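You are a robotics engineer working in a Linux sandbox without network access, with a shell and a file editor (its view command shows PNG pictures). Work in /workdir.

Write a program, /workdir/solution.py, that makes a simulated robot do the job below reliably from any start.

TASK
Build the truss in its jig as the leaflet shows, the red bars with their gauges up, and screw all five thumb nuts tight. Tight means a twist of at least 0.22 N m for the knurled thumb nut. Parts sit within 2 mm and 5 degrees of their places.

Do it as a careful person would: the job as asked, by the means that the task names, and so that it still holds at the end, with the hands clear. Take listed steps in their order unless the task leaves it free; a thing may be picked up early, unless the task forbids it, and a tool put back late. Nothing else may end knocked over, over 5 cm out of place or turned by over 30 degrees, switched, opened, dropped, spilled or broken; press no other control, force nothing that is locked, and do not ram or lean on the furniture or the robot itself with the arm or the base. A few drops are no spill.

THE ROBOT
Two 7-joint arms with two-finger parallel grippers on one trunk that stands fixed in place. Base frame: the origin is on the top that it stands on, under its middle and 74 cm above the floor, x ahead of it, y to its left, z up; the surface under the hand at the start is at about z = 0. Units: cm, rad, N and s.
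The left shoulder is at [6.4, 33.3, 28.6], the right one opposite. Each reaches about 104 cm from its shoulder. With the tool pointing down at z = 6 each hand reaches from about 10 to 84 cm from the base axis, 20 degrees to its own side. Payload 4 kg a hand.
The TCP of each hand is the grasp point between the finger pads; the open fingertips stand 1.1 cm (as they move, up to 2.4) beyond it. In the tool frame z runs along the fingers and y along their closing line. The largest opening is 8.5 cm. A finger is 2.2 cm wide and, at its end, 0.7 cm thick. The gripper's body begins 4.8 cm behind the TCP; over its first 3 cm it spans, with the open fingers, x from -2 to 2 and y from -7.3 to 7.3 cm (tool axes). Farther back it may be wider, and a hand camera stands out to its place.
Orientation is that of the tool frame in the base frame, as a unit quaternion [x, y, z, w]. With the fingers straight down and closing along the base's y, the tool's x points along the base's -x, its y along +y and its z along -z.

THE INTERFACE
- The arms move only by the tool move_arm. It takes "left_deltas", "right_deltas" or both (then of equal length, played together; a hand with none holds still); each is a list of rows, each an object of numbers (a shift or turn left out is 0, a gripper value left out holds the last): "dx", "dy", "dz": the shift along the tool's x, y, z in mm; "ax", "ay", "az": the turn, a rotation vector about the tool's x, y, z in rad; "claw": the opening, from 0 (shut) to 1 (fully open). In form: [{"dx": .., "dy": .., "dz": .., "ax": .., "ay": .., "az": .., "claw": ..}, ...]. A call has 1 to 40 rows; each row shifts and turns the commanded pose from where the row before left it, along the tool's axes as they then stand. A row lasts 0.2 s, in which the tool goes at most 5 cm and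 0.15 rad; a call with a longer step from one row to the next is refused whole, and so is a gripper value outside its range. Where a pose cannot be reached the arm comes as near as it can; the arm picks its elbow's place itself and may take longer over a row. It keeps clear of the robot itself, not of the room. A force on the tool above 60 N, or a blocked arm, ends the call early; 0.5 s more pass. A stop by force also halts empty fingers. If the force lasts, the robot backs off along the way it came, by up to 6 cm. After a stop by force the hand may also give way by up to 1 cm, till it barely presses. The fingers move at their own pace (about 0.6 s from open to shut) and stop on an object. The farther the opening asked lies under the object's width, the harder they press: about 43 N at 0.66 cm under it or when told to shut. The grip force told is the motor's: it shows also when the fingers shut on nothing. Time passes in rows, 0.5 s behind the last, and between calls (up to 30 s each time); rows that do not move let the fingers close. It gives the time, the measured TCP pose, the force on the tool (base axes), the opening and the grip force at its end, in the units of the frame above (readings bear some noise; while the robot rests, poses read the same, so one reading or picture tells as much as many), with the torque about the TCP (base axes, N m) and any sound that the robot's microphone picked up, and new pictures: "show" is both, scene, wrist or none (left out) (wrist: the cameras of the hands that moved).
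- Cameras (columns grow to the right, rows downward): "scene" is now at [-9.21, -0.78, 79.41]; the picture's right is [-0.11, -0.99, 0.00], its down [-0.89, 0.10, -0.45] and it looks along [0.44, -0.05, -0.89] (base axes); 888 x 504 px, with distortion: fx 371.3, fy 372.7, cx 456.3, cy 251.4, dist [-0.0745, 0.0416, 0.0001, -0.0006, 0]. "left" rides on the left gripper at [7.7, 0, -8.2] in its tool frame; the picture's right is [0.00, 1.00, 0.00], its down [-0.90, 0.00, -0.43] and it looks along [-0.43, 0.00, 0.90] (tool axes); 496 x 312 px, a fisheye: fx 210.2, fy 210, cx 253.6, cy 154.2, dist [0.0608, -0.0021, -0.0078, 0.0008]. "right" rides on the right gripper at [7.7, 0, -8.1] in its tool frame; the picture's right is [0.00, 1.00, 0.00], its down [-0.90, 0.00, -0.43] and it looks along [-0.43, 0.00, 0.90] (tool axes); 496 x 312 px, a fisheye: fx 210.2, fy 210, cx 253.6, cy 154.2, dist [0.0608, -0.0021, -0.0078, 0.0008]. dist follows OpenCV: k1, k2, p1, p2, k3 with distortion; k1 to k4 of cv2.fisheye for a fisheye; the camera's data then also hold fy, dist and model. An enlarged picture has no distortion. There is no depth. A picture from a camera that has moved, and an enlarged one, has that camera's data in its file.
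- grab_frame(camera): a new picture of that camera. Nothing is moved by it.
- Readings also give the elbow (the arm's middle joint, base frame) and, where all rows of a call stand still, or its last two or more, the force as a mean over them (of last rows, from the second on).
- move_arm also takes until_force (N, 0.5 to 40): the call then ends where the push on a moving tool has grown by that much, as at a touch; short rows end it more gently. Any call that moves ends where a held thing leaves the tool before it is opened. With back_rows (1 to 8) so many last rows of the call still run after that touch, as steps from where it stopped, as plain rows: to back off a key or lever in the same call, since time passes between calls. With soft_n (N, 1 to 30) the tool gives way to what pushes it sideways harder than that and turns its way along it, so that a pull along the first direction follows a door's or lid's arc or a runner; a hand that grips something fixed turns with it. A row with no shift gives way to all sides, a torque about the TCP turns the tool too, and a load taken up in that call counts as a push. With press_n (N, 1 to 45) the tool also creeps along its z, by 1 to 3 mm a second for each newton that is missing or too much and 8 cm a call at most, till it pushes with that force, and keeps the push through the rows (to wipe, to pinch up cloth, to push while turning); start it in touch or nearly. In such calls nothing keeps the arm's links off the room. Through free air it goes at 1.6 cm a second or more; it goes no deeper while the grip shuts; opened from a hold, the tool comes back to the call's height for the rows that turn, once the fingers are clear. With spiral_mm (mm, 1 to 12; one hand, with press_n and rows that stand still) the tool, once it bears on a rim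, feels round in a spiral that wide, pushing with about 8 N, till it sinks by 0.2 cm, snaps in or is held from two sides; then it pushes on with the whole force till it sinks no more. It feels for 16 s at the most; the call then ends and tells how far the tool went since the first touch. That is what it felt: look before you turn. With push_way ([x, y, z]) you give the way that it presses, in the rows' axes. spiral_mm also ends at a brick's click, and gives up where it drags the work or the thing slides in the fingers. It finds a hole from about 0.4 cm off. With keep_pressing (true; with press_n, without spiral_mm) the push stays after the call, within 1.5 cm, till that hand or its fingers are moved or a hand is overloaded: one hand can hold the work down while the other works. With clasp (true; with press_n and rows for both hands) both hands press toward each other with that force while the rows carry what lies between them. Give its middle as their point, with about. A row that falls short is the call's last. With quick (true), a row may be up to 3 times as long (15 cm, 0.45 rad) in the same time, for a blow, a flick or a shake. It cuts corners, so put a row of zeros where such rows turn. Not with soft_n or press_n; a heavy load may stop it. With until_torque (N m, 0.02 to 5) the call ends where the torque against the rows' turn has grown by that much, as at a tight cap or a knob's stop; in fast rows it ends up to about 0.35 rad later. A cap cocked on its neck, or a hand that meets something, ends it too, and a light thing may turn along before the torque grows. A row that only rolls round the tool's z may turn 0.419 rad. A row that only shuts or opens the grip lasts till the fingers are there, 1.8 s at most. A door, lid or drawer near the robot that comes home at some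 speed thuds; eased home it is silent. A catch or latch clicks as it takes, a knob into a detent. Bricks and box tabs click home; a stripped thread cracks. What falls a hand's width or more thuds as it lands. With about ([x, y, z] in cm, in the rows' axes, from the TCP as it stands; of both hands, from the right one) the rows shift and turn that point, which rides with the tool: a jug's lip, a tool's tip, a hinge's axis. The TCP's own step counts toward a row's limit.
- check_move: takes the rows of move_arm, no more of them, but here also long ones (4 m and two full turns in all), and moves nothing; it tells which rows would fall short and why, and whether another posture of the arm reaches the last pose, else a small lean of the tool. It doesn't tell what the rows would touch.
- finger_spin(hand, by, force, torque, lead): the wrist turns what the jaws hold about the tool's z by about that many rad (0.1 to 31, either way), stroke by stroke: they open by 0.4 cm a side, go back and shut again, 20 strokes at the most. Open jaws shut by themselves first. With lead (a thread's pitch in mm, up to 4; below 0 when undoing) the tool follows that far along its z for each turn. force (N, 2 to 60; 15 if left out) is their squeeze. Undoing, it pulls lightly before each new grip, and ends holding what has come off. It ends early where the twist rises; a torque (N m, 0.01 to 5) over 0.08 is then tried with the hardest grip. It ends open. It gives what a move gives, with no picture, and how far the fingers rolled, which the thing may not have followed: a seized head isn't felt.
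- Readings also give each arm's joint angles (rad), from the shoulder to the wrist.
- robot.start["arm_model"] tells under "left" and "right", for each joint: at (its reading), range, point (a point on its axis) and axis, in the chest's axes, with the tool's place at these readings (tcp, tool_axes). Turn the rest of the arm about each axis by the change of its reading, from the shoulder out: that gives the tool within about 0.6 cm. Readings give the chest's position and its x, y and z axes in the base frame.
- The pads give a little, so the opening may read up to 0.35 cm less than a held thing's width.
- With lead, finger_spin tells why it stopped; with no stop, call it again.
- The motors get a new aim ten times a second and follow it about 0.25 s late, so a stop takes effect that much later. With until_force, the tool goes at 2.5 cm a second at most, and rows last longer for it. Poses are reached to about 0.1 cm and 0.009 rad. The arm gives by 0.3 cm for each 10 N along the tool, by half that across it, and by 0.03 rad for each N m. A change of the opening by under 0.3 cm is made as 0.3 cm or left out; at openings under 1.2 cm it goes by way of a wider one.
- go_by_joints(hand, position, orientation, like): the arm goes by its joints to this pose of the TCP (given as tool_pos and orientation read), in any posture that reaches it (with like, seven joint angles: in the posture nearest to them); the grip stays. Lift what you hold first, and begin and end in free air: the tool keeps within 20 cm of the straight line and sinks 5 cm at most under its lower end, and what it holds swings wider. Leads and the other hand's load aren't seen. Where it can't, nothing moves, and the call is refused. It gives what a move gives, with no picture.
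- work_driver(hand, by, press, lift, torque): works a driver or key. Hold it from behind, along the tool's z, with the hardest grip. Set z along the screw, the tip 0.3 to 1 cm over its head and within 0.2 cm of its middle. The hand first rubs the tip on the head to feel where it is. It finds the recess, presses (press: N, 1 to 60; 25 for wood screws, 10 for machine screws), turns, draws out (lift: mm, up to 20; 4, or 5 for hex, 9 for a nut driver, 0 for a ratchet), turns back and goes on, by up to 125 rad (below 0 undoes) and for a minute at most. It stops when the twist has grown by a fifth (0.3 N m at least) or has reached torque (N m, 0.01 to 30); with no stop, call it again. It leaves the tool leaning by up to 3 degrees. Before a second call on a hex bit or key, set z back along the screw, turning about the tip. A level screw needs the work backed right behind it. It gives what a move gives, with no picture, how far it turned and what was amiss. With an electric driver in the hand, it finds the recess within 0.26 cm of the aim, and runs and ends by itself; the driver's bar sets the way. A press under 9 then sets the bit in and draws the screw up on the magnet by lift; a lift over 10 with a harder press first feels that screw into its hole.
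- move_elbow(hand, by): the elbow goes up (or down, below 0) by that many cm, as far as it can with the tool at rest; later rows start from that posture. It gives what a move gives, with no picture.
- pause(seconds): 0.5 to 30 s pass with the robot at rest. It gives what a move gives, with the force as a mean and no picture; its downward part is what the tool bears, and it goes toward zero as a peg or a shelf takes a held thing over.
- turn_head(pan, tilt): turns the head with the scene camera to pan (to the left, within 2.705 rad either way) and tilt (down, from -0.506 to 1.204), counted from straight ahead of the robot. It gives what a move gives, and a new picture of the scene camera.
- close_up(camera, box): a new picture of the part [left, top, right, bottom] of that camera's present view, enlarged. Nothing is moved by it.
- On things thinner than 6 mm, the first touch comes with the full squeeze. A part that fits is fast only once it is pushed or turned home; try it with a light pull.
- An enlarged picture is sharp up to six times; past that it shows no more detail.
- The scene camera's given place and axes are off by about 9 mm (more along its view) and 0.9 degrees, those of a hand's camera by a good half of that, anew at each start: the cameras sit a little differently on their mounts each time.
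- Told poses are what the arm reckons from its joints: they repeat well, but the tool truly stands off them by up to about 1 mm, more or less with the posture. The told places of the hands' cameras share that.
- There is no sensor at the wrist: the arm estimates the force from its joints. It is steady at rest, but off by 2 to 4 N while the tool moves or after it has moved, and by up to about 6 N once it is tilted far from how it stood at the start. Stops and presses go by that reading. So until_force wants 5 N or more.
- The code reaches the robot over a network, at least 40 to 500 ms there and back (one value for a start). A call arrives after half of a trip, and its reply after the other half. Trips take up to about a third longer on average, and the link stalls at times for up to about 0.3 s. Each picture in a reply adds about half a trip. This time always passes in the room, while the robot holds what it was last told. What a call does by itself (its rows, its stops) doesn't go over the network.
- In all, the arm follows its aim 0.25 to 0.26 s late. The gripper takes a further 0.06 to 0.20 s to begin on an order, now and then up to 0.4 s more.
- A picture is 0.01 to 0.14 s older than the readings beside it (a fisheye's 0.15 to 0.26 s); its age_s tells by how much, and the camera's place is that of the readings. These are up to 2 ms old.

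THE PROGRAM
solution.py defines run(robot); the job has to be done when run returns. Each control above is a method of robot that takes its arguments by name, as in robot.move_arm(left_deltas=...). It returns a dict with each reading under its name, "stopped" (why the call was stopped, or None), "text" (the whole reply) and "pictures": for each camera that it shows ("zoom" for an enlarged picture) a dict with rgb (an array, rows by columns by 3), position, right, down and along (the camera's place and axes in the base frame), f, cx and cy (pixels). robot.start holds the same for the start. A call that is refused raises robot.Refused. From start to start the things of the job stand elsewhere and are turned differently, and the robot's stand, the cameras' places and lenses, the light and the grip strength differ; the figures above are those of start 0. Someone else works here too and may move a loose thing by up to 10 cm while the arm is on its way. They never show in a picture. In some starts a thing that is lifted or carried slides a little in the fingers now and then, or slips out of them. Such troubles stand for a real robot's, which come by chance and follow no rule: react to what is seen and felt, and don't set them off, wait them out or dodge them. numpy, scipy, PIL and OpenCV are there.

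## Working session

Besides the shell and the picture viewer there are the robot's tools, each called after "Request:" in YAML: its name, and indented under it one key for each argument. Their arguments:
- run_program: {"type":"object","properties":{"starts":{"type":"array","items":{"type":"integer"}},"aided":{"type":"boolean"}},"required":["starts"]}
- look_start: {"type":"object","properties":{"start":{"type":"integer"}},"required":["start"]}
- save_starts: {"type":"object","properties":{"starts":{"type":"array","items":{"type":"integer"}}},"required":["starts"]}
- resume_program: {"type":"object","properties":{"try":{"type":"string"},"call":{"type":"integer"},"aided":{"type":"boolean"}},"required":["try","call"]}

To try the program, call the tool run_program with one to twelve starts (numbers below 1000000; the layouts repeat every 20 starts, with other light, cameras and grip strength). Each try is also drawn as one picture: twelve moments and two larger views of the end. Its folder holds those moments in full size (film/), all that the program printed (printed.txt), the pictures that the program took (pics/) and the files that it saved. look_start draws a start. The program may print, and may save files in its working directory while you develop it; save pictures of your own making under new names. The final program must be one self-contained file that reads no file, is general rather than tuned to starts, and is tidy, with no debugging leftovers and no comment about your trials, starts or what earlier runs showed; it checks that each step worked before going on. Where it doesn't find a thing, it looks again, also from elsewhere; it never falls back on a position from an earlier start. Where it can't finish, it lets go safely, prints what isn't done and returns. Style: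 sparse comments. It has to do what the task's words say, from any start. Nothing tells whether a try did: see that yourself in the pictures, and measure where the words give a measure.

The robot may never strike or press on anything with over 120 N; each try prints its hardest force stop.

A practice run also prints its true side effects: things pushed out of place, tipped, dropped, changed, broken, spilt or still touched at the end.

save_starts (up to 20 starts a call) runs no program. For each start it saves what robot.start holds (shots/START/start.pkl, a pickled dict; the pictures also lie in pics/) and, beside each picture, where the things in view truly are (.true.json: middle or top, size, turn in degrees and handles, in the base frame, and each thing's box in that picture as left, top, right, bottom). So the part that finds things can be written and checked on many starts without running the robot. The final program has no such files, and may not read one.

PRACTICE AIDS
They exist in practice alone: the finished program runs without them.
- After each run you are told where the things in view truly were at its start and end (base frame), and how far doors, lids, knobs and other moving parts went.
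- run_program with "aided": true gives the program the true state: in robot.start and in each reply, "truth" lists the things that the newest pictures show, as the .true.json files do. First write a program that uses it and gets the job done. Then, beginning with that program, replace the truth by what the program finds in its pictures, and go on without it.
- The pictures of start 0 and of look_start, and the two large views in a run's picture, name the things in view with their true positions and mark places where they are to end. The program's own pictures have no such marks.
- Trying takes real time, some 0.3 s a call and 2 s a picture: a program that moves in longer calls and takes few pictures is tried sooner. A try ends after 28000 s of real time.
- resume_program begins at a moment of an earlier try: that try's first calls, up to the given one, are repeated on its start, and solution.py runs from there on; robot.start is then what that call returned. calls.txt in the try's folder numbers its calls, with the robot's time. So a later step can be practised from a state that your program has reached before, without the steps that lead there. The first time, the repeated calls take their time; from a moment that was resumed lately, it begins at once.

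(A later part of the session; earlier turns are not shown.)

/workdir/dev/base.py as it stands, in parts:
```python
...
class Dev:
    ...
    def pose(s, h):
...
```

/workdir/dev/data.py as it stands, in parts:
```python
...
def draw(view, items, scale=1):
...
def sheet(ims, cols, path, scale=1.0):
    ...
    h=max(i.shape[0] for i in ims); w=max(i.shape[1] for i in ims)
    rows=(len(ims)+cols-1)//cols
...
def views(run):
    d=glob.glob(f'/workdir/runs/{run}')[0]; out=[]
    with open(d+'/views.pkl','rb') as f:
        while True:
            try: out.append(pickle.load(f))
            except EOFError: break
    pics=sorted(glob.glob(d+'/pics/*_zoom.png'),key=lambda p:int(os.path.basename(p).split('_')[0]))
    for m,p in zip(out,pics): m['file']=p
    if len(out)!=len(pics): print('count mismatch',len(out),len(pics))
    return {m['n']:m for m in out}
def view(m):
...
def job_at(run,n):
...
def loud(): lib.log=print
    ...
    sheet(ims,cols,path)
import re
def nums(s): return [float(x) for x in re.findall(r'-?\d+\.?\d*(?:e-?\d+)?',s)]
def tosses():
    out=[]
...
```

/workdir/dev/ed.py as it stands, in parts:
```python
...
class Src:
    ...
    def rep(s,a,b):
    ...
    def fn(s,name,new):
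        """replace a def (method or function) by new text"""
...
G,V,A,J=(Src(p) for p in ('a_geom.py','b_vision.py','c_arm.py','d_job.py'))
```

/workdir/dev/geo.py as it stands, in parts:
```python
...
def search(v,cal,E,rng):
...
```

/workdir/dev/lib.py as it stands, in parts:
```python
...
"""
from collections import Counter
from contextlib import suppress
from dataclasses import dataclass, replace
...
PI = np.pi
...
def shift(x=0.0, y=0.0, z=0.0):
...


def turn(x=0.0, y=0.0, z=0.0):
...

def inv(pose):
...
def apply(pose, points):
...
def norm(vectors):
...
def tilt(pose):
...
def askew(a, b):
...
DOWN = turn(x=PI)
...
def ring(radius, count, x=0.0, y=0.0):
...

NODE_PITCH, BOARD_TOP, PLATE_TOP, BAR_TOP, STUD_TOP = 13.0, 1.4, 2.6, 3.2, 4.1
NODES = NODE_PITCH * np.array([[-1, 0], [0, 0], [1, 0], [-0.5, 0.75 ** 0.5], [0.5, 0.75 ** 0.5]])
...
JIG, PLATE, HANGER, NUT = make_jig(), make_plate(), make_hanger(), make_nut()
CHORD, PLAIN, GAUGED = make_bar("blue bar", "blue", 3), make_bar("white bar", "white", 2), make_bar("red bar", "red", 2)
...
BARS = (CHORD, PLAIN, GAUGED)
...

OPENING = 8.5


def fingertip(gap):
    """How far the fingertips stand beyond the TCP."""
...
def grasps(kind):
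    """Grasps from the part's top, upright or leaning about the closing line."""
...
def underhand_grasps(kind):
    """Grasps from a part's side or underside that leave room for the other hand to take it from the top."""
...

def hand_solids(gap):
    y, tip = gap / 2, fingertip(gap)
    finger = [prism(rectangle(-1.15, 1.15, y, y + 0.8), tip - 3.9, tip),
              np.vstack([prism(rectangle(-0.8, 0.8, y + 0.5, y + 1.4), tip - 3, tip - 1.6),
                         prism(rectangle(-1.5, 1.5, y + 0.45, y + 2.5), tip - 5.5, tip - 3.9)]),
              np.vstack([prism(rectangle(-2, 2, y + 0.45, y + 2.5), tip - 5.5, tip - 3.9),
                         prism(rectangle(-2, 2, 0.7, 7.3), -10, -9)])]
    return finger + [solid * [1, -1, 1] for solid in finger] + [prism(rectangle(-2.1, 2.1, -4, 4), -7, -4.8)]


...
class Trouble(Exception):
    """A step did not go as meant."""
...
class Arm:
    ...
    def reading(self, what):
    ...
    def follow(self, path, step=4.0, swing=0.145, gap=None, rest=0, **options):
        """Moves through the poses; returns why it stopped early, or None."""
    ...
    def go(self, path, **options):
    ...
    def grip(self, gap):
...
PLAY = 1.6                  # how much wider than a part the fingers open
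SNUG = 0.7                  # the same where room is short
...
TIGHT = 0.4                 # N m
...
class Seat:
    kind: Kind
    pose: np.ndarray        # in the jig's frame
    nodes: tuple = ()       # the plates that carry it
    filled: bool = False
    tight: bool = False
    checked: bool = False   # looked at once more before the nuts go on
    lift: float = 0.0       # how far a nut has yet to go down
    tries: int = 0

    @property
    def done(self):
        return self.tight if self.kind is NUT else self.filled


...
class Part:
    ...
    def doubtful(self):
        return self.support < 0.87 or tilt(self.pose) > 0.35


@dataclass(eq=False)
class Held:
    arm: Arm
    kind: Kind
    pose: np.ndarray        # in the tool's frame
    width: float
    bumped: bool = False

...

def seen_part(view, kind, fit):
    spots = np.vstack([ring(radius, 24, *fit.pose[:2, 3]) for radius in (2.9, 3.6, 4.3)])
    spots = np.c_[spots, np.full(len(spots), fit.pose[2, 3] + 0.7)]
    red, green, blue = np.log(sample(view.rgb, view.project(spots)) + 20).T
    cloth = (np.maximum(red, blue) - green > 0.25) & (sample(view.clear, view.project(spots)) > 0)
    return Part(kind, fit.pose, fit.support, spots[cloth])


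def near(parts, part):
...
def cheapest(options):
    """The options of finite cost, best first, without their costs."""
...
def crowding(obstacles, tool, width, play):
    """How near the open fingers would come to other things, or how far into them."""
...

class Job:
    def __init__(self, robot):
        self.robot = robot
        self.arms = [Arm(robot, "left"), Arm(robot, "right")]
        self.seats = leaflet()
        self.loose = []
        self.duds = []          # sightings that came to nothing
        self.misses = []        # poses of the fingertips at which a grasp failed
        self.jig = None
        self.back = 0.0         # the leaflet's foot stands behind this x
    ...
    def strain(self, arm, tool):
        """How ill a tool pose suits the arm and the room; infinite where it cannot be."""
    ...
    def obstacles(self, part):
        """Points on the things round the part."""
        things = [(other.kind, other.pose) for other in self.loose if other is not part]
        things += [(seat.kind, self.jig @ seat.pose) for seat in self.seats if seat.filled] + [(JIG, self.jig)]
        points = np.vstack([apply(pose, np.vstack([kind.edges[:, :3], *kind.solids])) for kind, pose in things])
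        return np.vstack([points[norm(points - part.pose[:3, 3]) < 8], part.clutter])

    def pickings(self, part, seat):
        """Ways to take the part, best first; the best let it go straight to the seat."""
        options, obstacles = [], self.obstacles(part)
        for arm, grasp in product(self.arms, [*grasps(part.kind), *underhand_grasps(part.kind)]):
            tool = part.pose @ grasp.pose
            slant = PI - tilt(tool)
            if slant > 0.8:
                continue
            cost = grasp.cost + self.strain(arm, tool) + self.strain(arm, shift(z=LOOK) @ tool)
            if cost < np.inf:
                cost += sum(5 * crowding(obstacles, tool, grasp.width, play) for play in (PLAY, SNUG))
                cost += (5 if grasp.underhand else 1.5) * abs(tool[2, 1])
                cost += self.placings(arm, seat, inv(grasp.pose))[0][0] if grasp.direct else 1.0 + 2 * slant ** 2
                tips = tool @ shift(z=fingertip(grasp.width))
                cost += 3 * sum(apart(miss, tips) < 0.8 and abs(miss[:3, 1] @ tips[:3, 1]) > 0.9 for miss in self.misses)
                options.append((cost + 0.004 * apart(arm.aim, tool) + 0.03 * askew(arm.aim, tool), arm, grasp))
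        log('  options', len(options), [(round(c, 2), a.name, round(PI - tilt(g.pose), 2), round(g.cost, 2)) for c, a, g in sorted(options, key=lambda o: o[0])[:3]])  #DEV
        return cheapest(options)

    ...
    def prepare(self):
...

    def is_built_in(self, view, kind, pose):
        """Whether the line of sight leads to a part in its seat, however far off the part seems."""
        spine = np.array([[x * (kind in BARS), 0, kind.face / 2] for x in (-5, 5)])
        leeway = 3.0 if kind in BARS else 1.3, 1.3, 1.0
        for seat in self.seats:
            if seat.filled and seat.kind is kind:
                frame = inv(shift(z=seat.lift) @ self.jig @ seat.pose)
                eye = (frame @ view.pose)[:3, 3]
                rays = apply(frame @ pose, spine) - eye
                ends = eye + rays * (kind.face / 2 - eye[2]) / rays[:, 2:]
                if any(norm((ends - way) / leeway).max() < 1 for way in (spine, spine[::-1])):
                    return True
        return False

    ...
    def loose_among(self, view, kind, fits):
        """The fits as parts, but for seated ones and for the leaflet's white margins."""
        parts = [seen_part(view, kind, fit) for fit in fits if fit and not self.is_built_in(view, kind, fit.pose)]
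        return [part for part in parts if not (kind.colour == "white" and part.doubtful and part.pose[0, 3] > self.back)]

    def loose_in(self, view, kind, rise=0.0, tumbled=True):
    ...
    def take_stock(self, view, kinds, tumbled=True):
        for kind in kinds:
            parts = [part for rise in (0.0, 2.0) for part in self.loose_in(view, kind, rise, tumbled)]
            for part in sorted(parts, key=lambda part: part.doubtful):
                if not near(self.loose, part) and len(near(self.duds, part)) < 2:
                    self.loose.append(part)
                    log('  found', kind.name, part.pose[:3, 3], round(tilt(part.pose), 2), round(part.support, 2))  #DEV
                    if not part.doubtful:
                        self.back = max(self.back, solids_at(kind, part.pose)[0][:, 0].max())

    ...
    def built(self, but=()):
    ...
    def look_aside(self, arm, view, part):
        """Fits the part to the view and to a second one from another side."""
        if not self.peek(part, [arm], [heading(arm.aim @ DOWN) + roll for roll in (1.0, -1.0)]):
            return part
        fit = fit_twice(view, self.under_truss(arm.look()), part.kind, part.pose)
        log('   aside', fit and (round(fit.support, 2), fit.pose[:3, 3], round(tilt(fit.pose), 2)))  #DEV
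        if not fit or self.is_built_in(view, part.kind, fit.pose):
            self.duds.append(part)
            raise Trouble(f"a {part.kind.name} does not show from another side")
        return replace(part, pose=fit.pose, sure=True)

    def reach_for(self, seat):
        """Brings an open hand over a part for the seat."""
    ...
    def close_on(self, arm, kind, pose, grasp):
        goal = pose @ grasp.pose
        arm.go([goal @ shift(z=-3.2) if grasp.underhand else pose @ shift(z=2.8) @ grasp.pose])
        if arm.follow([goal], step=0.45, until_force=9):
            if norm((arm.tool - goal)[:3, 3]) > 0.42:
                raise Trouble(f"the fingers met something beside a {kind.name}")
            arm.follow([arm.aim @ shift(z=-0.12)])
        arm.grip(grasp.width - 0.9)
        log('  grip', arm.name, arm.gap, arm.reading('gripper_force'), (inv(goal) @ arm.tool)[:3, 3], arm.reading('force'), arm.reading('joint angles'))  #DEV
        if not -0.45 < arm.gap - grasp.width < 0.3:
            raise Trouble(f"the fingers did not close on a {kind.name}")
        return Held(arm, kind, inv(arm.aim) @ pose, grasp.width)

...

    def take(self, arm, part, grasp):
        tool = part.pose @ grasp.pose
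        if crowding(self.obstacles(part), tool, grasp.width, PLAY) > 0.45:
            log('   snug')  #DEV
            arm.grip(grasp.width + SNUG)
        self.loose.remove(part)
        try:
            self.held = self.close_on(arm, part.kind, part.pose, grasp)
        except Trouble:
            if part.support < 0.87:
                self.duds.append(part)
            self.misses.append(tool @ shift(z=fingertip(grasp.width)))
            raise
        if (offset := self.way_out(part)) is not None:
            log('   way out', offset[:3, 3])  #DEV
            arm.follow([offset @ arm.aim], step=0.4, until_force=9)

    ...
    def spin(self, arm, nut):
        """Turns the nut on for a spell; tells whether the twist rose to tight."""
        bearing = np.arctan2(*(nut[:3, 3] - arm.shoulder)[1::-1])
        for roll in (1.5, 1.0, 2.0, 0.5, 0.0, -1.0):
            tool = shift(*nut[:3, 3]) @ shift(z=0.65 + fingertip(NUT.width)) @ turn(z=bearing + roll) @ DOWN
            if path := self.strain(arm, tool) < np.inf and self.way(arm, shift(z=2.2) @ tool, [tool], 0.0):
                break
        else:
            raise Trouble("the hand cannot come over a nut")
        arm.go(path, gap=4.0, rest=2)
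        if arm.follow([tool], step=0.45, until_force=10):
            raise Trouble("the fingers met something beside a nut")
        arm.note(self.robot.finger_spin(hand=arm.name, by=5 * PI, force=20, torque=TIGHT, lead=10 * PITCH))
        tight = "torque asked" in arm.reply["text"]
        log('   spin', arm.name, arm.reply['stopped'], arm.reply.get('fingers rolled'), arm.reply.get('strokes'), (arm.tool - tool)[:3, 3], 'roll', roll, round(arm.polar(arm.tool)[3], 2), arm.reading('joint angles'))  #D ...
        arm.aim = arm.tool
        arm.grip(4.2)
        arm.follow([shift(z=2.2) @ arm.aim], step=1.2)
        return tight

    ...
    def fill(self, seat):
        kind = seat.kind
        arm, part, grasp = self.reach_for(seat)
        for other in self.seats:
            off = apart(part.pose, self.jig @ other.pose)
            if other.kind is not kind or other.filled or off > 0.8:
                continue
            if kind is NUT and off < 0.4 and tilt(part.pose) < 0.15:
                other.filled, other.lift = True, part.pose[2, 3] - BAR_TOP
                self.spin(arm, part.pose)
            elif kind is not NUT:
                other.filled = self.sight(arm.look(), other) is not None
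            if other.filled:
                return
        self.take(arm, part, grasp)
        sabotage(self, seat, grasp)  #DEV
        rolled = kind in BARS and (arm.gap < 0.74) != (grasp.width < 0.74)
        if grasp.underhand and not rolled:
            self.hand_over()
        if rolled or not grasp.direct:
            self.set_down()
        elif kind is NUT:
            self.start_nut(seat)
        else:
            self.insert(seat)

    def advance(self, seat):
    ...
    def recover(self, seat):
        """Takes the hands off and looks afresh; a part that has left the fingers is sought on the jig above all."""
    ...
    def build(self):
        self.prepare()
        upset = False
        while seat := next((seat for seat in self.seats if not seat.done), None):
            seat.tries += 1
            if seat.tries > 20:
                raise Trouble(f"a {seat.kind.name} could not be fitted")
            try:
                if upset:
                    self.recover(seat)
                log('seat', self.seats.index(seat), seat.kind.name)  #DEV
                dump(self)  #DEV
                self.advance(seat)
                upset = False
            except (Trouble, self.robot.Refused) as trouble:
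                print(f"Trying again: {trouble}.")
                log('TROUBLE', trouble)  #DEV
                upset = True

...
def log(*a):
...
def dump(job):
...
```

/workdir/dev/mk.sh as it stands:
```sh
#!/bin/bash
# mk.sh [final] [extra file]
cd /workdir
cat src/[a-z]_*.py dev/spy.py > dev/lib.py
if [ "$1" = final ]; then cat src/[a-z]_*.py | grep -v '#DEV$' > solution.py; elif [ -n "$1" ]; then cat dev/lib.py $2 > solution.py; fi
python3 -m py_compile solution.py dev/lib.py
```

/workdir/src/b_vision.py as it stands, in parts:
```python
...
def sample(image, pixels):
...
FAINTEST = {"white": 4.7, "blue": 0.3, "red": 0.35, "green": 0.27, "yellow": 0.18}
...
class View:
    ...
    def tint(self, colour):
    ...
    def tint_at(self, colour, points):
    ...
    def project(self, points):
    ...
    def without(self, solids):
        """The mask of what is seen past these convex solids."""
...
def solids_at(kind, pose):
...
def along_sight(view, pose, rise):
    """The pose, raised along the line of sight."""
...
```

```bash
cd /workdir/dev && cat > e.py <<'E'
from ed import *
G.rep('''from collections import Counter
''','''import re
from collections import Counter
''')
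G.rep('''OPENING = 8.5
''','''OPENING = 8.5
FINGER = 0.72               # thickness at its end
''')
G.rep('''NODE_PITCH, BOARD_TOP, PLATE_TOP, BAR_TOP, STUD_TOP = 13.0, 1.4,''','''NODE_PITCH, TRAY_TOP, BOARD_TOP, PLATE_TOP, BAR_TOP, STUD_TOP = 13.0, 0.8, 1.4,''')
J.fn('seen_part','''def cloth_round(view, pose):
    spots = np.vstack([ring(radius, 24, *pose[:2, 3]) for radius in (2.9, 3.6, 4.3)])
    spots = np.c_[spots, np.full(len(spots), pose[2, 3] + 0.7)]
    red, green, blue = np.log(sample(view.rgb, view.project(spots)) + 20).T
    return spots[(np.maximum(red, blue) - green > 0.25) & (sample(view.clear, view.project(spots)) > 0)]


def banks_round(view, pose):
    """Points on the rims of what borders the bare green table."""
    grid = np.dstack(np.mgrid[-8:8:0.1, -8:8:0.1]) + pose[:2, 3]
    levels = [np.dstack([grid, np.full(grid.shape[:2], z)]) for z in (0.0, TRAY_TOP)]
    green = np.maximum(*(view.tint_at("green", level) for level in levels))
    seen = np.minimum(*(sample(view.clear, view.project(level)) for level in levels)) > 0
    square = np.ones((3, 3), np.uint8)
    bare = cv2.medianBlur(np.uint8(seen & (green > 0.09)), 5)
    return levels[1][seen & (cv2.dilate(bare, square) > bare)]


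def seen_part(view, kind, fit, known):
    """The part with the clutter round it, but for the known solids."""
    spots = cloth_round(view, fit.pose)
    if apply(fit.pose, [0, 0, kind.face / 2])[2] < TRAY_TOP - 0.1:
        spots = np.vstack([spots, banks_round(view, fit.pose)])
    clear = cv2.erode(view.without(solids_at(kind, fit.pose) + known), np.ones((9, 9), np.uint8))
    return Part(kind, fit.pose, fit.support, spots[sample(clear, view.project(spots)) > 0])
''')
J.rep('''class Job:
''','''def berth(obstacles, tool, width):
    """The room that the fingers have beside a part."""
    x, y, z = apply(inv(tool), obstacles).T
    room = np.abs(y[(np.abs(x) < 1.25) & (z < fingertip(width))]) - width / 2
    return room[room > -0.1].min(initial=FINGER + PLAY)


def roomier_spot(part, obstacles):
    """The level shift along a free way that gives the fingers most room beside the part."""
    hull = cv2.convexHull(np.float32(part.points[:, :2]))
    upright = [grasp for grasp in all_grasps(part.kind) if tilt(part.pose @ grasp.pose) > PI - 0.13]

    def struck(offset):
        return sum(cv2.pointPolygonTest(hull, point, False) > 0 for point in obstacles[:, :2] - offset)

    def merit(offset):
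        rooms = [berth(obstacles, shift(*offset) @ part.pose @ grasp.pose, grasp.width) - 0.1 * grasp.cost for grasp in upright]
        return max(rooms, default=0.0) - 0.04 * norm(offset) - 0.06 * offset.any()

    offsets = [np.zeros(2)]
    for way in ring(0.15, 24):
        offsets += takewhile(lambda offset: struck(offset) <= struck(0), (way * 1.3 ** step for step in range(14)))
    return max(offsets, key=merit)


class Job:
''')
J.rep('''        return self.support < 0.87 or tilt(self.pose) > 0.35
''','''        return self.support < 0.87 or tilt(self.pose) > 0.35

    @property
    def points(self):
        return np.vstack(solids_at(self.kind, self.pose))

    @property
    def level(self):
        return abs(self.pose[2, 0]) < 0.1 and (abs(self.pose[2, 1]) < 0.1 or self.kind in BARS)
''')
G.rep('''def hand_solids(''','''def all_grasps(kind):
    return [*grasps(kind), *underhand_grasps(kind)]


def hand_solids(''')
J.rep('''product(self.arms, [*grasps(part.kind), *underhand_grasps(part.kind)])''','''product(self.arms, all_grasps(part.kind))''')
J.rep('''        return np.vstack([points[norm(points - part.pose[:3, 3]) < 8], part.clutter])
''','''        nearby = (norm(points - part.pose[:3, 3]) < 11) & (points[:, 2] > part.points[:, 2].min() + 0.2)
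        return np.vstack([points[nearby], part.clutter])
''')
J.rep('''    def is_built_in(self, view, kind, pose):
        """Whether the line of sight leads to a part in its seat, however far off the part seems."""
''','''    def is_built_in(self, view, kind, fit):
        """Whether the line of sight leads to a part in its seat, and not clearly to one on top of it."""
''')
J.rep('''                rays = apply(frame @ pose, spine) - eye
                ends = eye + rays * (kind.face / 2 - eye[2]) / rays[:, 2:]
                if any(''','''                rays = apply(frame @ fit.pose, spine) - eye
                ends = eye + rays * (kind.face / 2 - eye[2]) / rays[:, 2:]
                plain = fit.support > 0.85 and (kind not in BARS or tilt(fit.pose) < 0.35)
                on_top = plain and (frame @ fit.pose)[2, 3] > 0.3 + 0.04 * norm(eye)
                if not on_top and any(''')
J.rep('''        parts = [seen_part(view, kind, fit) for fit in fits if fit and not self.is_built_in(view, kind, fit.pose)]
''','''        known = self.built() + solids_at(JIG, self.jig)
        parts = [seen_part(view, kind, fit, known) for fit in fits if fit and not self.is_built_in(view, kind, fit)]
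''')
J.rep('self.is_built_in(view, part.kind, fit.pose)','self.is_built_in(view, part.kind, fit)')
J.rep('''            parts = [part for rise in (0.0, 2.0) for part in self.loose_in(view, kind, rise, tumbled)]
            for part in sorted(parts, key=lambda part: part.doubtful):
                if not near(self.loose, part) and len(near(self.duds, part)) < 2:
''','''            parts = [part for rise in (0.0, 2.0) for part in self.loose_in(view, kind, rise, tumbled)]
            for part in sorted(parts, key=lambda part: part.doubtful):
                level = [replace(other, pose=along_sight(view, other.pose, (part.pose - other.pose)[2, 3]))
                         for other in self.loose if other in parts]
                if not near(self.loose + level, part) and len(near(self.duds, part)) < 2:
''')
J.rep('''    def take(self, arm, part, grasp):
        tool = part.pose @ grasp.pose
        if crowding(self.obstacles(part), tool, grasp.width, PLAY) > 0.45:
            log('   snug')  #DEV
            arm.grip(grasp.width + SNUG)
''','''    def make_room(self, arm, part):
        """Slides the part under the shut fingers to where it can be grasped; tells whether it did."""
        obstacles = self.obstacles(part)
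        offset = roomier_spot(part, obstacles)
        if not offset.any():
            return False
        middle = apply(part.pose, [0, 0, part.kind.face / 2])
        top = shift(*middle[:2], part.points[:, 2].max()) @ turn(z=np.arctan2(part.pose[1, 0], part.pose[0, 0]))
        options, width = [], part.kind.width
        for y, roll, lean in product((0, -0.4 * width, 0.4 * width), np.arange(8) * PI / 4, (0, -0.25, 0.25)):
            tool = top @ shift(0, y, 1.1 * abs(lean)) @ turn(z=roll) @ DOWN @ turn(y=lean) @ shift(z=-fingertip(0))
            cost = sum(5 * crowding(obstacles, shift(*way, -0.2) @ tool, 0, 0) for way in ((0, 0), offset))
            options.append((cost + self.strain(arm, tool) + abs(y) / width + 3 * abs(lean) + 0.2 * askew(arm.aim, tool), tool))
        for tool, in cheapest(options)[:6]:
            if path := self.way(arm, shift(z=3) @ tool, [tool, shift(*offset) @ tool]):
                arm.go(path, gap=0.0, rest=4)
                arm.follow([shift(z=-0.8) @ tool], step=0.3, until_force=8)
                log('   slide', offset, (arm.tool - tool)[:3, 3])  #DEV
                if abs(arm.tool[2, 3] - tool[2, 3]) > 0.45:
                    raise Trouble(f"the fingers did not come down on a {part.kind.name}")
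                arm.follow([shift(*offset * (1 + 0.15 / norm(offset))) @ arm.aim], step=0.25, rest=2, press_n=8)
                arm.follow([shift(z=3) @ arm.aim], step=1.2)
                part.pose, part.sure = shift(*offset) @ part.pose, False
                return True
        return False

    def take(self, arm, part, grasp, room):
        tool = part.pose @ grasp.pose
        if room < FINGER + PLAY - 0.3:
            arm.grip(grasp.width + max(room - FINGER, 0.33 if part.level else SNUG))
            log('   snug', round(room, 2), arm.gap)  #DEV
''')
J.rep('''        self.take(arm, part, grasp)
''','''        room = berth(self.obstacles(part), part.pose @ grasp.pose, grasp.width)
        seat.slid = room < FINGER + SNUG and part.level and not seat.slid
        if seat.slid and self.make_room(arm, part):
            return
        self.take(arm, part, grasp, room)
''')
J.rep('''    tries: int = 0
''','''    slid: bool = False      # the last try only made room round a part
    tries: int = 0
''')
J.rep('''pose @ shift(z=2.8) @ grasp.pose])''','''pose @ shift(z=2.8) @ grasp.pose], rest=2)''')
J.rep('''        tight = "torque asked" in arm.reply["text"]
''','''        slip = re.search(r"slip, at about ([\\d.]+) N m", arm.reply["text"])
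        tight = "torque asked" in arm.reply["text"] or bool(slip and float(slip[1]) > 0.8 * TIGHT)
''')
J.rep('''            if seat.tries > 20:''','''            if seat.tries > 40:''')
J.rep('''                if upset:
                    self.recover(seat)
                log('seat', self.seats.index(seat), seat.kind.name)  #DEV
                dump(self)  #DEV
                self.advance(seat)
''','''                upset or log('seat', self.seats.index(seat), seat.kind.name) or dump(self)  #DEV
                (self.recover if upset else self.advance)(seat)
''')
E
python3 e.py; ./mk.sh; cat > t.py <<'E'
from data import *
loud(); ims=[]
for run,n,k in (('017_start208',234,PLAIN),('017_start215',703,NUT),('017_start215',727,NUT),('016_start105',616,HANGER)):
    V=views(run); j=job_at(run,n); v=view(V[n]); P=[q for r in (0,2) for q in j.loose_in(v,k,r)]
    im=draw(v,[(k,q.pose,(255,0,255)) for q in P],1.0)
    for q in P[:1]:
        o=j.obstacles(q); t=time.time(); g=[g for g in grasps(k) if g.cost==0][0]
        print(n,round(q.support,2),q.pose[:3,3],round(tilt(q.pose),2),len(q.clutter),len(o),berth(o,q.pose@g.pose,g.width),roomier_spot(q,o),time.time()-t)
        for p in v.project(o): cv2.circle(im,tuple(int(x) for x in p),1,(255,0,0),-1)
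    ims.append(cv2.resize(im,(330,330),interpolation=cv2.INTER_AREA))
sheet(ims,4,'/workdir/v/a.png')
# table greenness over runs
for d in sorted(glob.glob('/workdir/runs/01[47]_start*')):
    run=d.split('/')[-1]; V=views(run); j=job_at(run,10**4); out=[]
    for side in (0,1):
        a=[];b=[]
        for n in [n for n in sorted(V) if V[n]['tool'] is not None][5*side:5*side+5]:
            v=view(V[n]); g=v.tint('green')[v.clear>0]; w=v.tint('white')[v.clear>0]; a.append(g[w>4.8])
        g=np.concatenate(a); h,e=np.histogram(g,np.arange(-0.15,0.4,0.01)); c=e[:-1]+.005
        out.append((round(c[h[:21].argmax()],2),round(c[21+h[21:].argmax()],2)))
    print(run[9:],out,end='; ')
E
python3 t.py
```

```text
234 1.0 [ 33.83  -10.015   0.034] 0.02 297 557 1.102826427686986 [ 0.098 -0.169] 0.32752108573913574
703 0.91 [17.437  1.215  4.922] 0.01 0 0 2.3200000000000003 [0. 0.] 0.3668656349182129
727 0.97 [17.395  1.219  4.912] 0.0 0 0 2.3200000000000003 [0. 0.] 0.386643648147583
616 1.0 [35.323 -6.33   1.3  ] 0.01 0 1307 0.4924245726500356 [-0.    -2.068] 0.9330534934997559
34 [(0.01, 0.14), (-0.01, 0.14)]; 37 [(-0.03, 0.11), (-0.0, 0.12)]; 41 [(0.01, 0.15), (0.01, 0.15)]; 42 [(-0.01, 0.15), (0.01, 0.14)]; 44 [(-0.0, 0.16), (-0.0, 0.16)]; 46 [(-0.01, 0.13), (-0.04, 0.12)]; 47 [(0.02, 0.12), (0.01, 0.1)]; 48 [(-0.0, 0.14), (-0.01, 0.12)]; 49 [(0.01, 0.12), (-0.02, 0.13)]; 50 [(-0.03, 0.15), (0.01, 0.2)]; 202 [(-0.01, 0.1), (-0.02, 0.09)]; 206 [(-0.0, 0.13), (0.02, 0.11)]; 207 [(-0.02, 0.17), (0.01, 0.17)]; 208 [(-0.03, 0.11), (-0.01, 0.11)]; 209 [(0.02, 0.1), (0.03, 0.12)]; 211 [(-0.04, 0.13), (-0.0, 0.17)]; 212 [(-0.02, 0.13), (-0.02, 0.12)]; 213 [(-0.04, 0.12), (-0.0, 0.11)]; 215 [(0.01, 0.14), (-0.04, 0.1)]; 216 [(-0.01, 0.09), (-0.01, 0.09)]; 218 [(-0.0, 0.09), (-0.01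, 0.09)]; 219 [(-0.02, 0.13), (-0.01, 0.13)]; 
```

View /workdir/v/a.png

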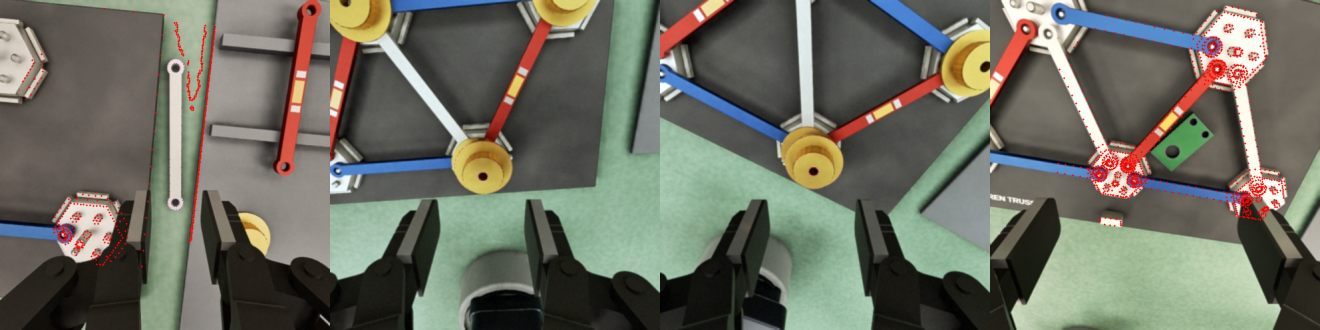

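```bash
cd /workdir/dev && cat > e.py <<'E'
from ed import *
J.rep('''    square = np.ones((3, 3), np.uint8)
    bare = cv2.medianBlur(np.uint8(seen & (green > 0.09)), 5)
    return levels[1][seen & (cv2.dilate(bare, square) > bare)]
''','''    table = np.percentile(green * seen * (green < FAINTEST["green"]), 95)
    bare = cv2.medianBlur(np.uint8(seen & (green > table / 2)), 5)
    return levels[1][seen & (green < table / 2) & (cv2.dilate(bare, None) > bare)]
''')
E
python3 e.py; ./mk.sh; sed -i '/^# table greenness/,$d' t.py; python3 t.py
cat > x_drag.py <<'E'

_adv=Job.advance
def _a(self,seat):
    if self.seats.index(seat)>9: raise KeyboardInterrupt
    _adv(self,seat)
Job.advance=_a
_b=Job.build
def _bb(self):
    with suppress(KeyboardInterrupt): _b(self)
Job.build=_bb
E
python3 resume.py 017_start208 231 x_drag.py
```

```text
234 1.0 [ 33.83  -10.015   0.034] 0.02 160 420 1.102826427686986 [ 0.538 -0.144] 0.36278867721557617
703 0.91 [17.437  1.215  4.922] 0.01 0 0 2.3200000000000003 [0. 0.] 0.3318049907684326
727 0.97 [17.395  1.219  4.912] 0.0 0 0 2.3200000000000003 [0. 0.] 0.32274293899536133
616 1.0 [35.323 -6.33   1.3  ] 0.01 0 1307 0.4924245726500356 [-0.    -2.068] 0.8470878601074219
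```

Request:
resume_program:
  try: "017_start208"
  call: 231
  aided: true

```text
start 208: the program ran to its end; ended at 549 s after 100 calls; force stops 0; side effects: none; picture: runs/020_start208/film.png
truly, at the start (base frame, cm): truss jig middle [31.0, 8.5, 1.3], turned -90.0 degrees; gusset plate middle [38.5, 42.7, 2.2], turned -90.0 degrees; gusset plate middle [38.1, 32.2, 2.2], turned -29.0 degrees; gusset plate middle [30.0, 42.7, 2.2], turned -90.0 degrees; gusset plate middle [29.0, 35.4, 2.2], turned -41.0 degrees; gusset plate middle [21.5, 42.7, 2.2], turned -90.0 degrees; chord bar middle [37.6, -14.3, 2.1], turned 0.0 degrees; chord bar middle [37.5, -24.5, 2.1], turned 0.0 degrees; chord bar middle [37.5, -31.3, 2.1], turned 0.0 degrees; plain bar middle [37.5, -21.1, 2.1], turned 0.0 degrees; plain bar middle [37.5, -34.7, 2.1], turned 0.0 degrees; gauged bar middle [37.6, -17.7, 2.1], turned 0.0 degrees; gauged bar middle [37.5, -27.9, 2.1], turned 0.0 degrees; load hanger middle [21.7, 34.3, 1.9], turned -90.0 degrees; knurled thumb nut middle [26.6, -16.0, 1.6], turned -90.0 degrees; knurled thumb nut middle [27.0, -26.9, 1.6], turned 46.0 degrees
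truly, at the end (base frame, cm): truss jig middle [31.0, 8.5, 1.3], turned -90.0 degrees; gusset plate middle [37.8, 15.0, 2.8], turned -150.0 degrees; gusset plate middle [26.6, 21.4, 2.8], turned -151.0 degrees; gusset plate middle [26.6, -4.5, 2.8], turned 151.0 degrees; gusset plate middle [26.6, 8.5, 2.8], turned 150.0 degrees; gusset plate middle [37.9, 2.0, 2.8], turned 91.0 degrees; chord bar middle [26.6, 14.9, 2.9], turned 90.0 degrees; chord bar middle [26.6, 1.9, 2.9], turned 90.0 degrees; chord bar middle [37.8, 8.4, 2.9], turned 90.0 degrees; plain bar middle [32.2, 11.7, 2.9], turned 30.0 degrees; plain bar middle [32.2, -1.3, 2.9], turned 30.0 degrees; gauged bar middle [37.6, -17.9, 2.1], turned 0.0 degrees; gauged bar middle [37.5, -28.1, 2.1], turned 0.0 degrees; load hanger middle [21.7, 34.3, 1.9], turned -90.0 degrees; knurled thumb nut middle [26.6, -16.2, 1.6], turned -90.0 degrees; knurled thumb nut middle [27.0, -27.1, 1.6], turned 46.0 degrees
Trying again: a white bar is not where it was seen.
Trying again: the fingers met something beside a white bar.
Trying again: the fingers met something beside a white bar.
Trying again: the fingers met something beside a white bar.
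Not done: 2 x red bar not in its place, 1 x load hanger not in its place, 5 x thumb nut not in its place.
```

```bash
cd /workdir; grep -v "found [tlr]" runs/020_start208/log.txt | cut -c1-150 | head -50
```

```text
232/0     runs on [0.8 0.5] [45.748 -2.619  3.224]
232/0     runs on [1.  0.5] [28.789  9.938  3.67 ]
232/0     runs on [1.  0.5] [43.727 -5.082  5.768]
232/0     runs on [0.5  0.91] [43.884  2.702  6.057]
232/0   found white bar [33.026 -9.897  1.322] 0.03 1.0
232/0   found white bar [20.565 20.114  2.527] 1.26 0.75
233/0     runs on [0.62 0.38] [33.045 -9.904  1.289]
233/0     runs on [1.   0.83] [ 39.795 -21.463   2.341]
233/0     runs on [1. 1.] [46.593  5.788  2.19 ]
233/0     runs on [0.62 0.5 ] [32.008 -9.678  3.114]
233/0     runs on [0.75 1.  ] [ 32.72  -23.305   4.244]
233/0     runs on [0.82 1.  ] [ 38.6   -23.342   4.143]
233/0 seat 9 white bar
238/373 TROUBLE a white bar is not where it was seen
240/382     runs on [1.   0.09] [42.922 -4.916  6.855]
240/382     runs on [1.  0.5] [28.633  9.849  3.676]
240/382     runs on [0.5 1. ] [45.731  2.61   3.583]
240/382   found white bar [33.033 -9.899  1.308] 0.03 1.0
240/382   found white bar [21.22  20.384  0.941] 1.24 0.81
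241/382     runs on [1.  0.7] [46.049 -3.431  2.782]
241/382     runs on [1.  0.8] [ 39.859 -21.857   2.244]
241/382     runs on [1. 1.] [46.594  5.977  2.198]
241/382     runs on [0.75 1.  ] [ 32.739 -23.293   4.211]
241/382     runs on [0.91 1.  ] [ 38.606 -23.341   4.136]
241/382   found white bar [44.592 -0.951  4.881] 1.47 0.85
241/382 seat 9 white bar
241/382   options 233 [(6.05, 'right', 0.42, 3.3), (6.37, 'left', 0.42, 4.18), (6.45, 'left', 0.42, 4.18)]
244/394    look 1.0 [ 33.831 -10.04    0.046] [ 0.798 -0.141 -1.262] [-0.    -0.047  0.006] 0.021
244/394    level [ 33.848 -10.041   0.045]
244/394   options 225 [(8.57, 'right', 0.0, 0.0), (9.02, 'left', 0.0, 0.0), (9.17, 'right', 0.17, 0.82)]
247/397    look 0.93 [ 33.811 -10.      0.042] [-0.037  0.041 -0.003] [-0.002 -0.001 -0.   ] 0.002
247/397    level [33.809 -9.999  0.036]
250/403    stop stopped in row 13 (right hand): touch []
250/403    slide [ 0.285 -0.165] [ 0.041  0.049 -0.009]
252/406 seat 9 white bar
252/406   options 224 [(7.09, 'right', 0.0, 0.0), (7.56, 'left', 0.0, 0.0), (7.79, 'right', 0.09, 0.61)]
255/408    look 0.95 [ 34.171 -10.254  -0.014] [ 0.077 -0.09  -0.05 ] [-0.001  0.005  0.002] 0.005
255/408    level [ 34.181 -10.251   0.019]
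256/409    snug 1.25 1.4
258/412    stop stopped in row 6 (right hand): touch []
258/412 TROUBLE the fingers met something beside a white bar
262/419     runs on [0.6  0.36] [31.551 11.757  3.578]
262/419     runs on [1.  0.5] [28.612  9.861  3.783]
262/419     runs on [1.   0.91] [42.965 -4.935  6.799]
262/419   found white bar [ 33.384 -10.129   1.317] 0.03 1.0
262/419   found white bar [21.217 20.383  0.943] 1.24 0.81
263/419     runs on [0.73 1.  ] [ 39.871 -23.802   2.217]
263/419     runs on [0.73 1.  ] [ 38.613 -23.362   4.131]
263/419     runs on [0.83 1.  ] [ 32.524 -23.275   4.585]
263/419 seat 9 white bar
```

```bash
cd /workdir && grep -v "found\|runs on" runs/020_start208/log.txt | cut -c1-150 | tail -n +19 | head -50; cd dev; cat > t.py <<'E'
from data import *
ims=[]
for run,n,k in (('020_start208',255,PLAIN),):
    V=views(run); j=job_at(run,n); v=view(V[n]); P=[q for r in (0,2) for q in j.loose_in(v,k,r)]
    im=draw(v,[(k,q.pose,(255,0,255)) for q in P],2.0)
    for q in P[:1]:
        o=j.obstacles(q); g=[g for g in grasps(k) if g.cost==0][0]
        l=apply(inv(q.pose),o); l=l[abs(l[:,0])<1.25]; print(l[abs(l[:,1])<2.2][::2])
        for p in v.project(o)*2: cv2.circle(im,tuple(int(x) for x in p),1,(255,0,0),-1)
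    ims.append(im[100:800,200:750])
sheet(ims,1,'/workdir/v/a.png')
E
python3 t.py
```

```text
263/419 seat 9 white bar
263/419   options 230 [(7.59, 'right', 0.17, 2.66), (7.77, 'right', 0.0, 0.0), (7.83, 'right', 0.0, 1.84)]
266/430    look 1.0 [ 34.196 -10.257   0.046] [ 0.813 -0.128 -1.272] [-0.008 -0.033  0.005] 0.008
266/430    level [ 34.2   -10.257   0.022]
269/438    stop stopped in row 13 (right hand): touch []
269/438    slide [0.13  0.075] [-0.03   0.067  0.025]
271/440 seat 9 white bar
271/440   options 224 [(9.68, 'right', 0.0, 0.0), (10.16, 'left', 0.0, 0.0), (10.38, 'right', 0.0, 1.84)]
274/442    look 0.93 [ 34.384 -10.185   0.003] [ 0.054 -0.003 -0.019] [-0.001  0.003  0.001] 0.003
274/442    level [ 34.39  -10.183   0.023]
275/444    snug 1.2 1.4
277/447    stop stopped in row 6 (right hand): touch []
277/447 TROUBLE the fingers met something beside a white bar
282/453 seat 9 white bar
282/453   options 228 [(8.23, 'right', 0.0, 1.84), (8.32, 'right', 0.25, 2.88), (8.48, 'left', 0.34, 3.97)]
285/465    look 0.97 [ 34.388 -10.159   0.009] [ 0.785 -0.09  -1.288] [-0.007 -0.027  0.005] 0.0
285/465    level [ 34.388 -10.159   0.006]
286/469    snug 1.12 1.27
288/472    stop stopped in row 7 (right hand): touch []
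288/472 TROUBLE the fingers met something beside a white bar
293/479 seat 9 white bar
293/479   options 228 [(8.56, 'left', 0.34, 3.97), (8.62, 'right', 0.34, 3.97), (8.87, 'right', 0.0, 2.72)]
297/493    look 0.88 [ 34.452 -10.238   0.203] [ 0.843 -0.167 -1.082] [-0.004 -0.052  0.007] 0.025
297/493    level [ 34.5   -10.235   0.139]
298/496    snug 1.22 1.44
301/500   grip left 0.88 40.9 [-0.106  0.056 -0.156] [1.7, -0.8, 2.9] [0.794, 0.927, -0.124, 1.433, -0.22, 0.988, -0.841]
304/507    stop stopped in row 12 (left hand): touch []
304/507    set down [21.674  0.109  1.732] 0.0
306/510 seat 9 white bar
306/510   options 167 [(0.26, 'left', 0.0, 0.0), (0.4, 'right', 0.0, 0.0), (1.0, 'left', 0.09, 0.61)]
309/512    look 0.82 [21.705  0.06   1.727] [ 0.031 -0.049 -0.005] [-0.001 -0.031 -0.   ] 0.027
312/517    aside (0.83, array([21.674,  0.143,  1.425]), 0.07)
312/517   options 195 [(0.54, 'left', 0.0, 0.0), (0.62, 'right', 0.0, 0.0), (1.16, 'left', 0.09, 0.61)]
315/524    trim 0.87 1.0 [ 0.017 -0.005  0.019]
317/528    stop stopped in row 7 (left hand): touch []
319/530   grip left 0.92 40.6 [ 0.036  0.014 -0.422] [-0.8, 0.1, 0.0] [0.789, 0.654, -0.405, 2.068, 0.389, 0.532, 0.099]
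322/534    hold 0.77 0.79 [0.003 0.011 0.088] [0.    0.001 0.002] gap 0.92 free 0.8 0.025
322/534    jig 0.96 0.17 [ 0.083 -0.073 -0.005] [-0.002  0.007 -0.002]
322/534    plate 4 0.91 0.85 [ 0.018 -0.003  0.001] 0.014
322/534    plate 2 0.0 0.0 [0. 0. 0.] -0.0
323/537    pre [ 0.051 -0.043  0.806] [0.001 0.002 0.001]
324/540    low [ 0.001 -0.023 -0.064] [-0.001 -0.003  0.001] [-1.7, 1.3, 8.5] [1.002, 0.651, 0.129, 1.89, -0.138, 0.614, -1.304]
324/540    height -0.06
330/544    jig 1.0 0.21 [ 0.049 -0.049  0.006] [-0.003  0.006 -0.001]
330/544    plate 4 0.89 0.7 [0.007 0.007 0.001] 0.01
330/544    plate 2 1.0 0.5 [-0.009  0.041 -0.001] -0.003
330/544    sight 0.83 1.0 0.04 0.01 [-0.025 -0.025  0.005] 0.007 free 0.82 0.15 of 9
330/544 seat 10 red bar
count mismatch 24 25Traceback (most recent call last):
  File "/workdir/dev/t.py", line 4, in <module>
    V=views(run); j=job_at(run,n); v=view(V[n]); P=[q for r in (0,2) for q in j.loose_in(v,k,r)]
                                     ~~~~^^^^^^
  File "/workdir/dev/data.py", line 50, in view
    v=View(j,np.eye(4)); assert norm(v.told[:3,3]-m['told'][:3,3])<0.01
                                ^^^^^^^^^^^^^^^^^^^^^^^^^^^^^^^^^^^^^^^
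AssertionError
```

View /workdir/v/a.png

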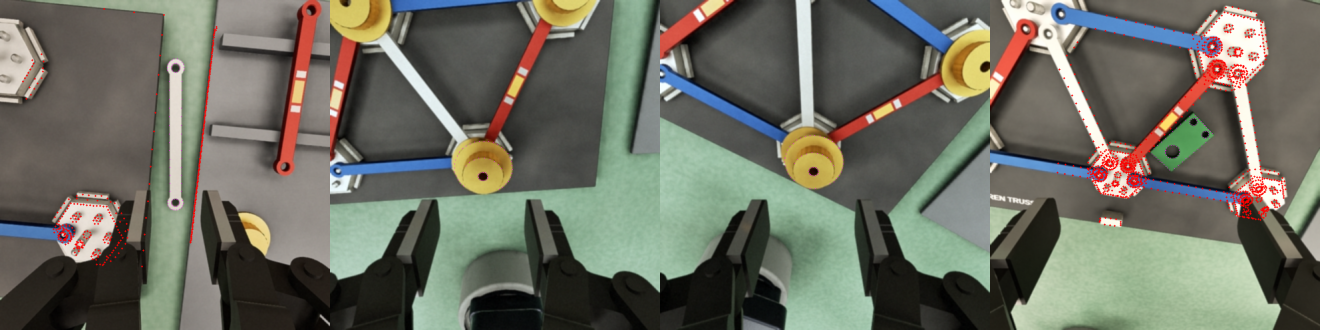

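```bash
cd /workdir/dev && sed -i "s/    for m,p in zip(out,pics): m\['file'\]=p/    pics=pics[-len(out):]\n    for m,p in zip(out,pics): m['file']=p/" data.py && python3 t.py; cat > x_drag2.py <<'E'

def _build(self):
    self.prepare()
    seat=self.seats[9]; self.loose=[p for p in self.loose if not p.doubtful]
    arm,part,grasp=self.reach_for(seat)
    print('jig edge',apply(self.jig,[17,4,0]),apply(self.jig,[-17,4,0]))
    for y in (-9.7,-9.9,-10.1,-10.3,-10.5,-10.7):
        tool=min((shift(25.5,y,fingertip(1.3))@turn(z=a)@DOWN for a in (0,PI)),key=lambda t:self.strain(arm,t))
        arm.go([shift(z=4)@tool],gap=1.3,rest=4)
        arm.follow([shift(z=-0.3)@tool],step=0.2,until_force=8)
        print(' touch',y,arm.tool[:2,3],(arm.tool-tool)[2,3],arm.reading('force'),arm.gap)
        arm.follow([shift(z=3)@arm.aim],step=1.2)
Job.build=_build
E
python3 resume.py 017_start208 231 x_drag2.py
```

```text
[[-1.115  1.948  1.372]
 [-1.168 -1.696  0.769]
 [-0.969 -1.715  0.769]
 [-0.77  -1.734  0.768]
 [-0.571 -1.754  0.768]
 [-0.372 -1.773  0.768]
 [-0.173 -1.792  0.767]
 [ 0.026 -1.812  0.767]
 [ 0.225 -1.831  0.767]
 [ 0.424 -1.85   0.766]
 [ 0.624 -1.87   0.766]
 [ 0.823 -1.889  0.766]
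 [ 1.022 -1.908  0.765]
 [ 1.221 -1.928  0.765]]
```

View /workdir/v/a.png

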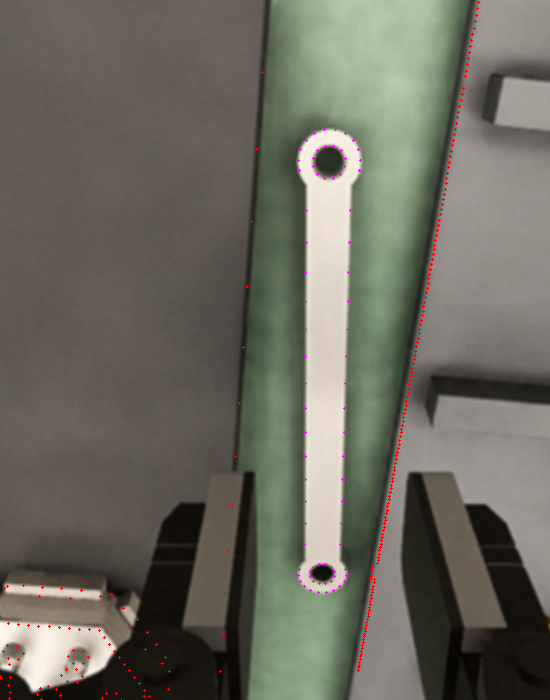

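Request:
resume_program:
  try: "017_start208"
  call: 231
  aided: true

```text
start 208: the program ran to its end; ended at 423 s after 27 calls; force stops 0; side effects: none; picture: runs/021_start208/film.png
truly, at the start (base frame, cm): truss jig middle [31.0, 8.5, 1.3], turned -90.0 degrees; gusset plate middle [38.5, 42.7, 2.2], turned -90.0 degrees; gusset plate middle [38.1, 32.2, 2.2], turned -29.0 degrees; gusset plate middle [30.0, 42.7, 2.2], turned -90.0 degrees; gusset plate middle [29.0, 35.4, 2.2], turned -41.0 degrees; gusset plate middle [21.5, 42.7, 2.2], turned -90.0 degrees; chord bar middle [37.6, -14.3, 2.1], turned 0.0 degrees; chord bar middle [37.5, -24.5, 2.1], turned 0.0 degrees; chord bar middle [37.5, -31.3, 2.1], turned 0.0 degrees; plain bar middle [37.5, -21.1, 2.1], turned 0.0 degrees; plain bar middle [37.5, -34.7, 2.1], turned 0.0 degrees; gauged bar middle [37.6, -17.7, 2.1], turned 0.0 degrees; gauged bar middle [37.5, -27.9, 2.1], turned 0.0 degrees; load hanger middle [21.7, 34.3, 1.9], turned -90.0 degrees; knurled thumb nut middle [26.6, -16.0, 1.6], turned -90.0 degrees; knurled thumb nut middle [27.0, -26.9, 1.6], turned 46.0 degrees
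truly, at the end (base frame, cm): truss jig middle [31.0, 8.5, 1.3], turned -90.0 degrees; gusset plate middle [37.8, 15.0, 2.8], turned -150.0 degrees; gusset plate middle [26.6, 21.4, 2.8], turned -151.0 degrees; gusset plate middle [26.6, -4.5, 2.8], turned 150.0 degrees; gusset plate middle [26.6, 8.5, 2.8], turned 150.0 degrees; gusset plate middle [37.9, 1.9, 2.8], turned 91.0 degrees; chord bar middle [26.6, 14.9, 2.9], turned 90.0 degrees; chord bar middle [26.6, 1.9, 2.9], turned 90.0 degrees; chord bar middle [37.8, 8.4, 2.9], turned 90.0 degrees; plain bar middle [32.2, 11.7, 2.9], turned 30.0 degrees; plain bar middle [33.8, -10.1, 0.3], turned 5.0 degrees; gauged bar middle [37.6, -17.7, 2.1], turned 0.0 degrees; gauged bar middle [37.5, -27.9, 2.1], turned 0.0 degrees; load hanger middle [21.7, 34.3, 1.9], turned -90.0 degrees; knurled thumb nut middle [26.6, -16.0, 1.6], turned -90.0 degrees; knurled thumb nut middle [27.0, -26.9, 1.6], turned 46.0 degrees
jig edge [30.544 -8.418  0.   ] [30.562 25.582  0.   ]
 touch -9.7 [25.61 -9.62] 1.4308772604899964 [-0.6, 0.6, 1.3] 1.23
 touch -9.9 [25.64 -9.81] 0.8808772604899962 [-0.9, -0.4, 0.9] 1.23
 touch -10.1 [ 25.63 -10.07] 0.8608772604899961 [1.2, 0.6, 1.5] 1.23
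 touch -10.3 [ 25.6  -10.36] 0.48087726048999624 [1.1, -0.7, 1.9] 1.2
 touch -10.5 [ 25.61 -10.42] 0.2808772604899965 [-0.1, 1.3, 2.4] 1.23
 touch -10.7 [ 25.56 -10.57] 0.2908772604899963 [0.4, 2.1, 1.4] 1.23
Not done: 1 x white bar not in its place, 2 x red bar not in its place, 1 x load hanger not in its place, 5 x thumb nut not in its place.
```

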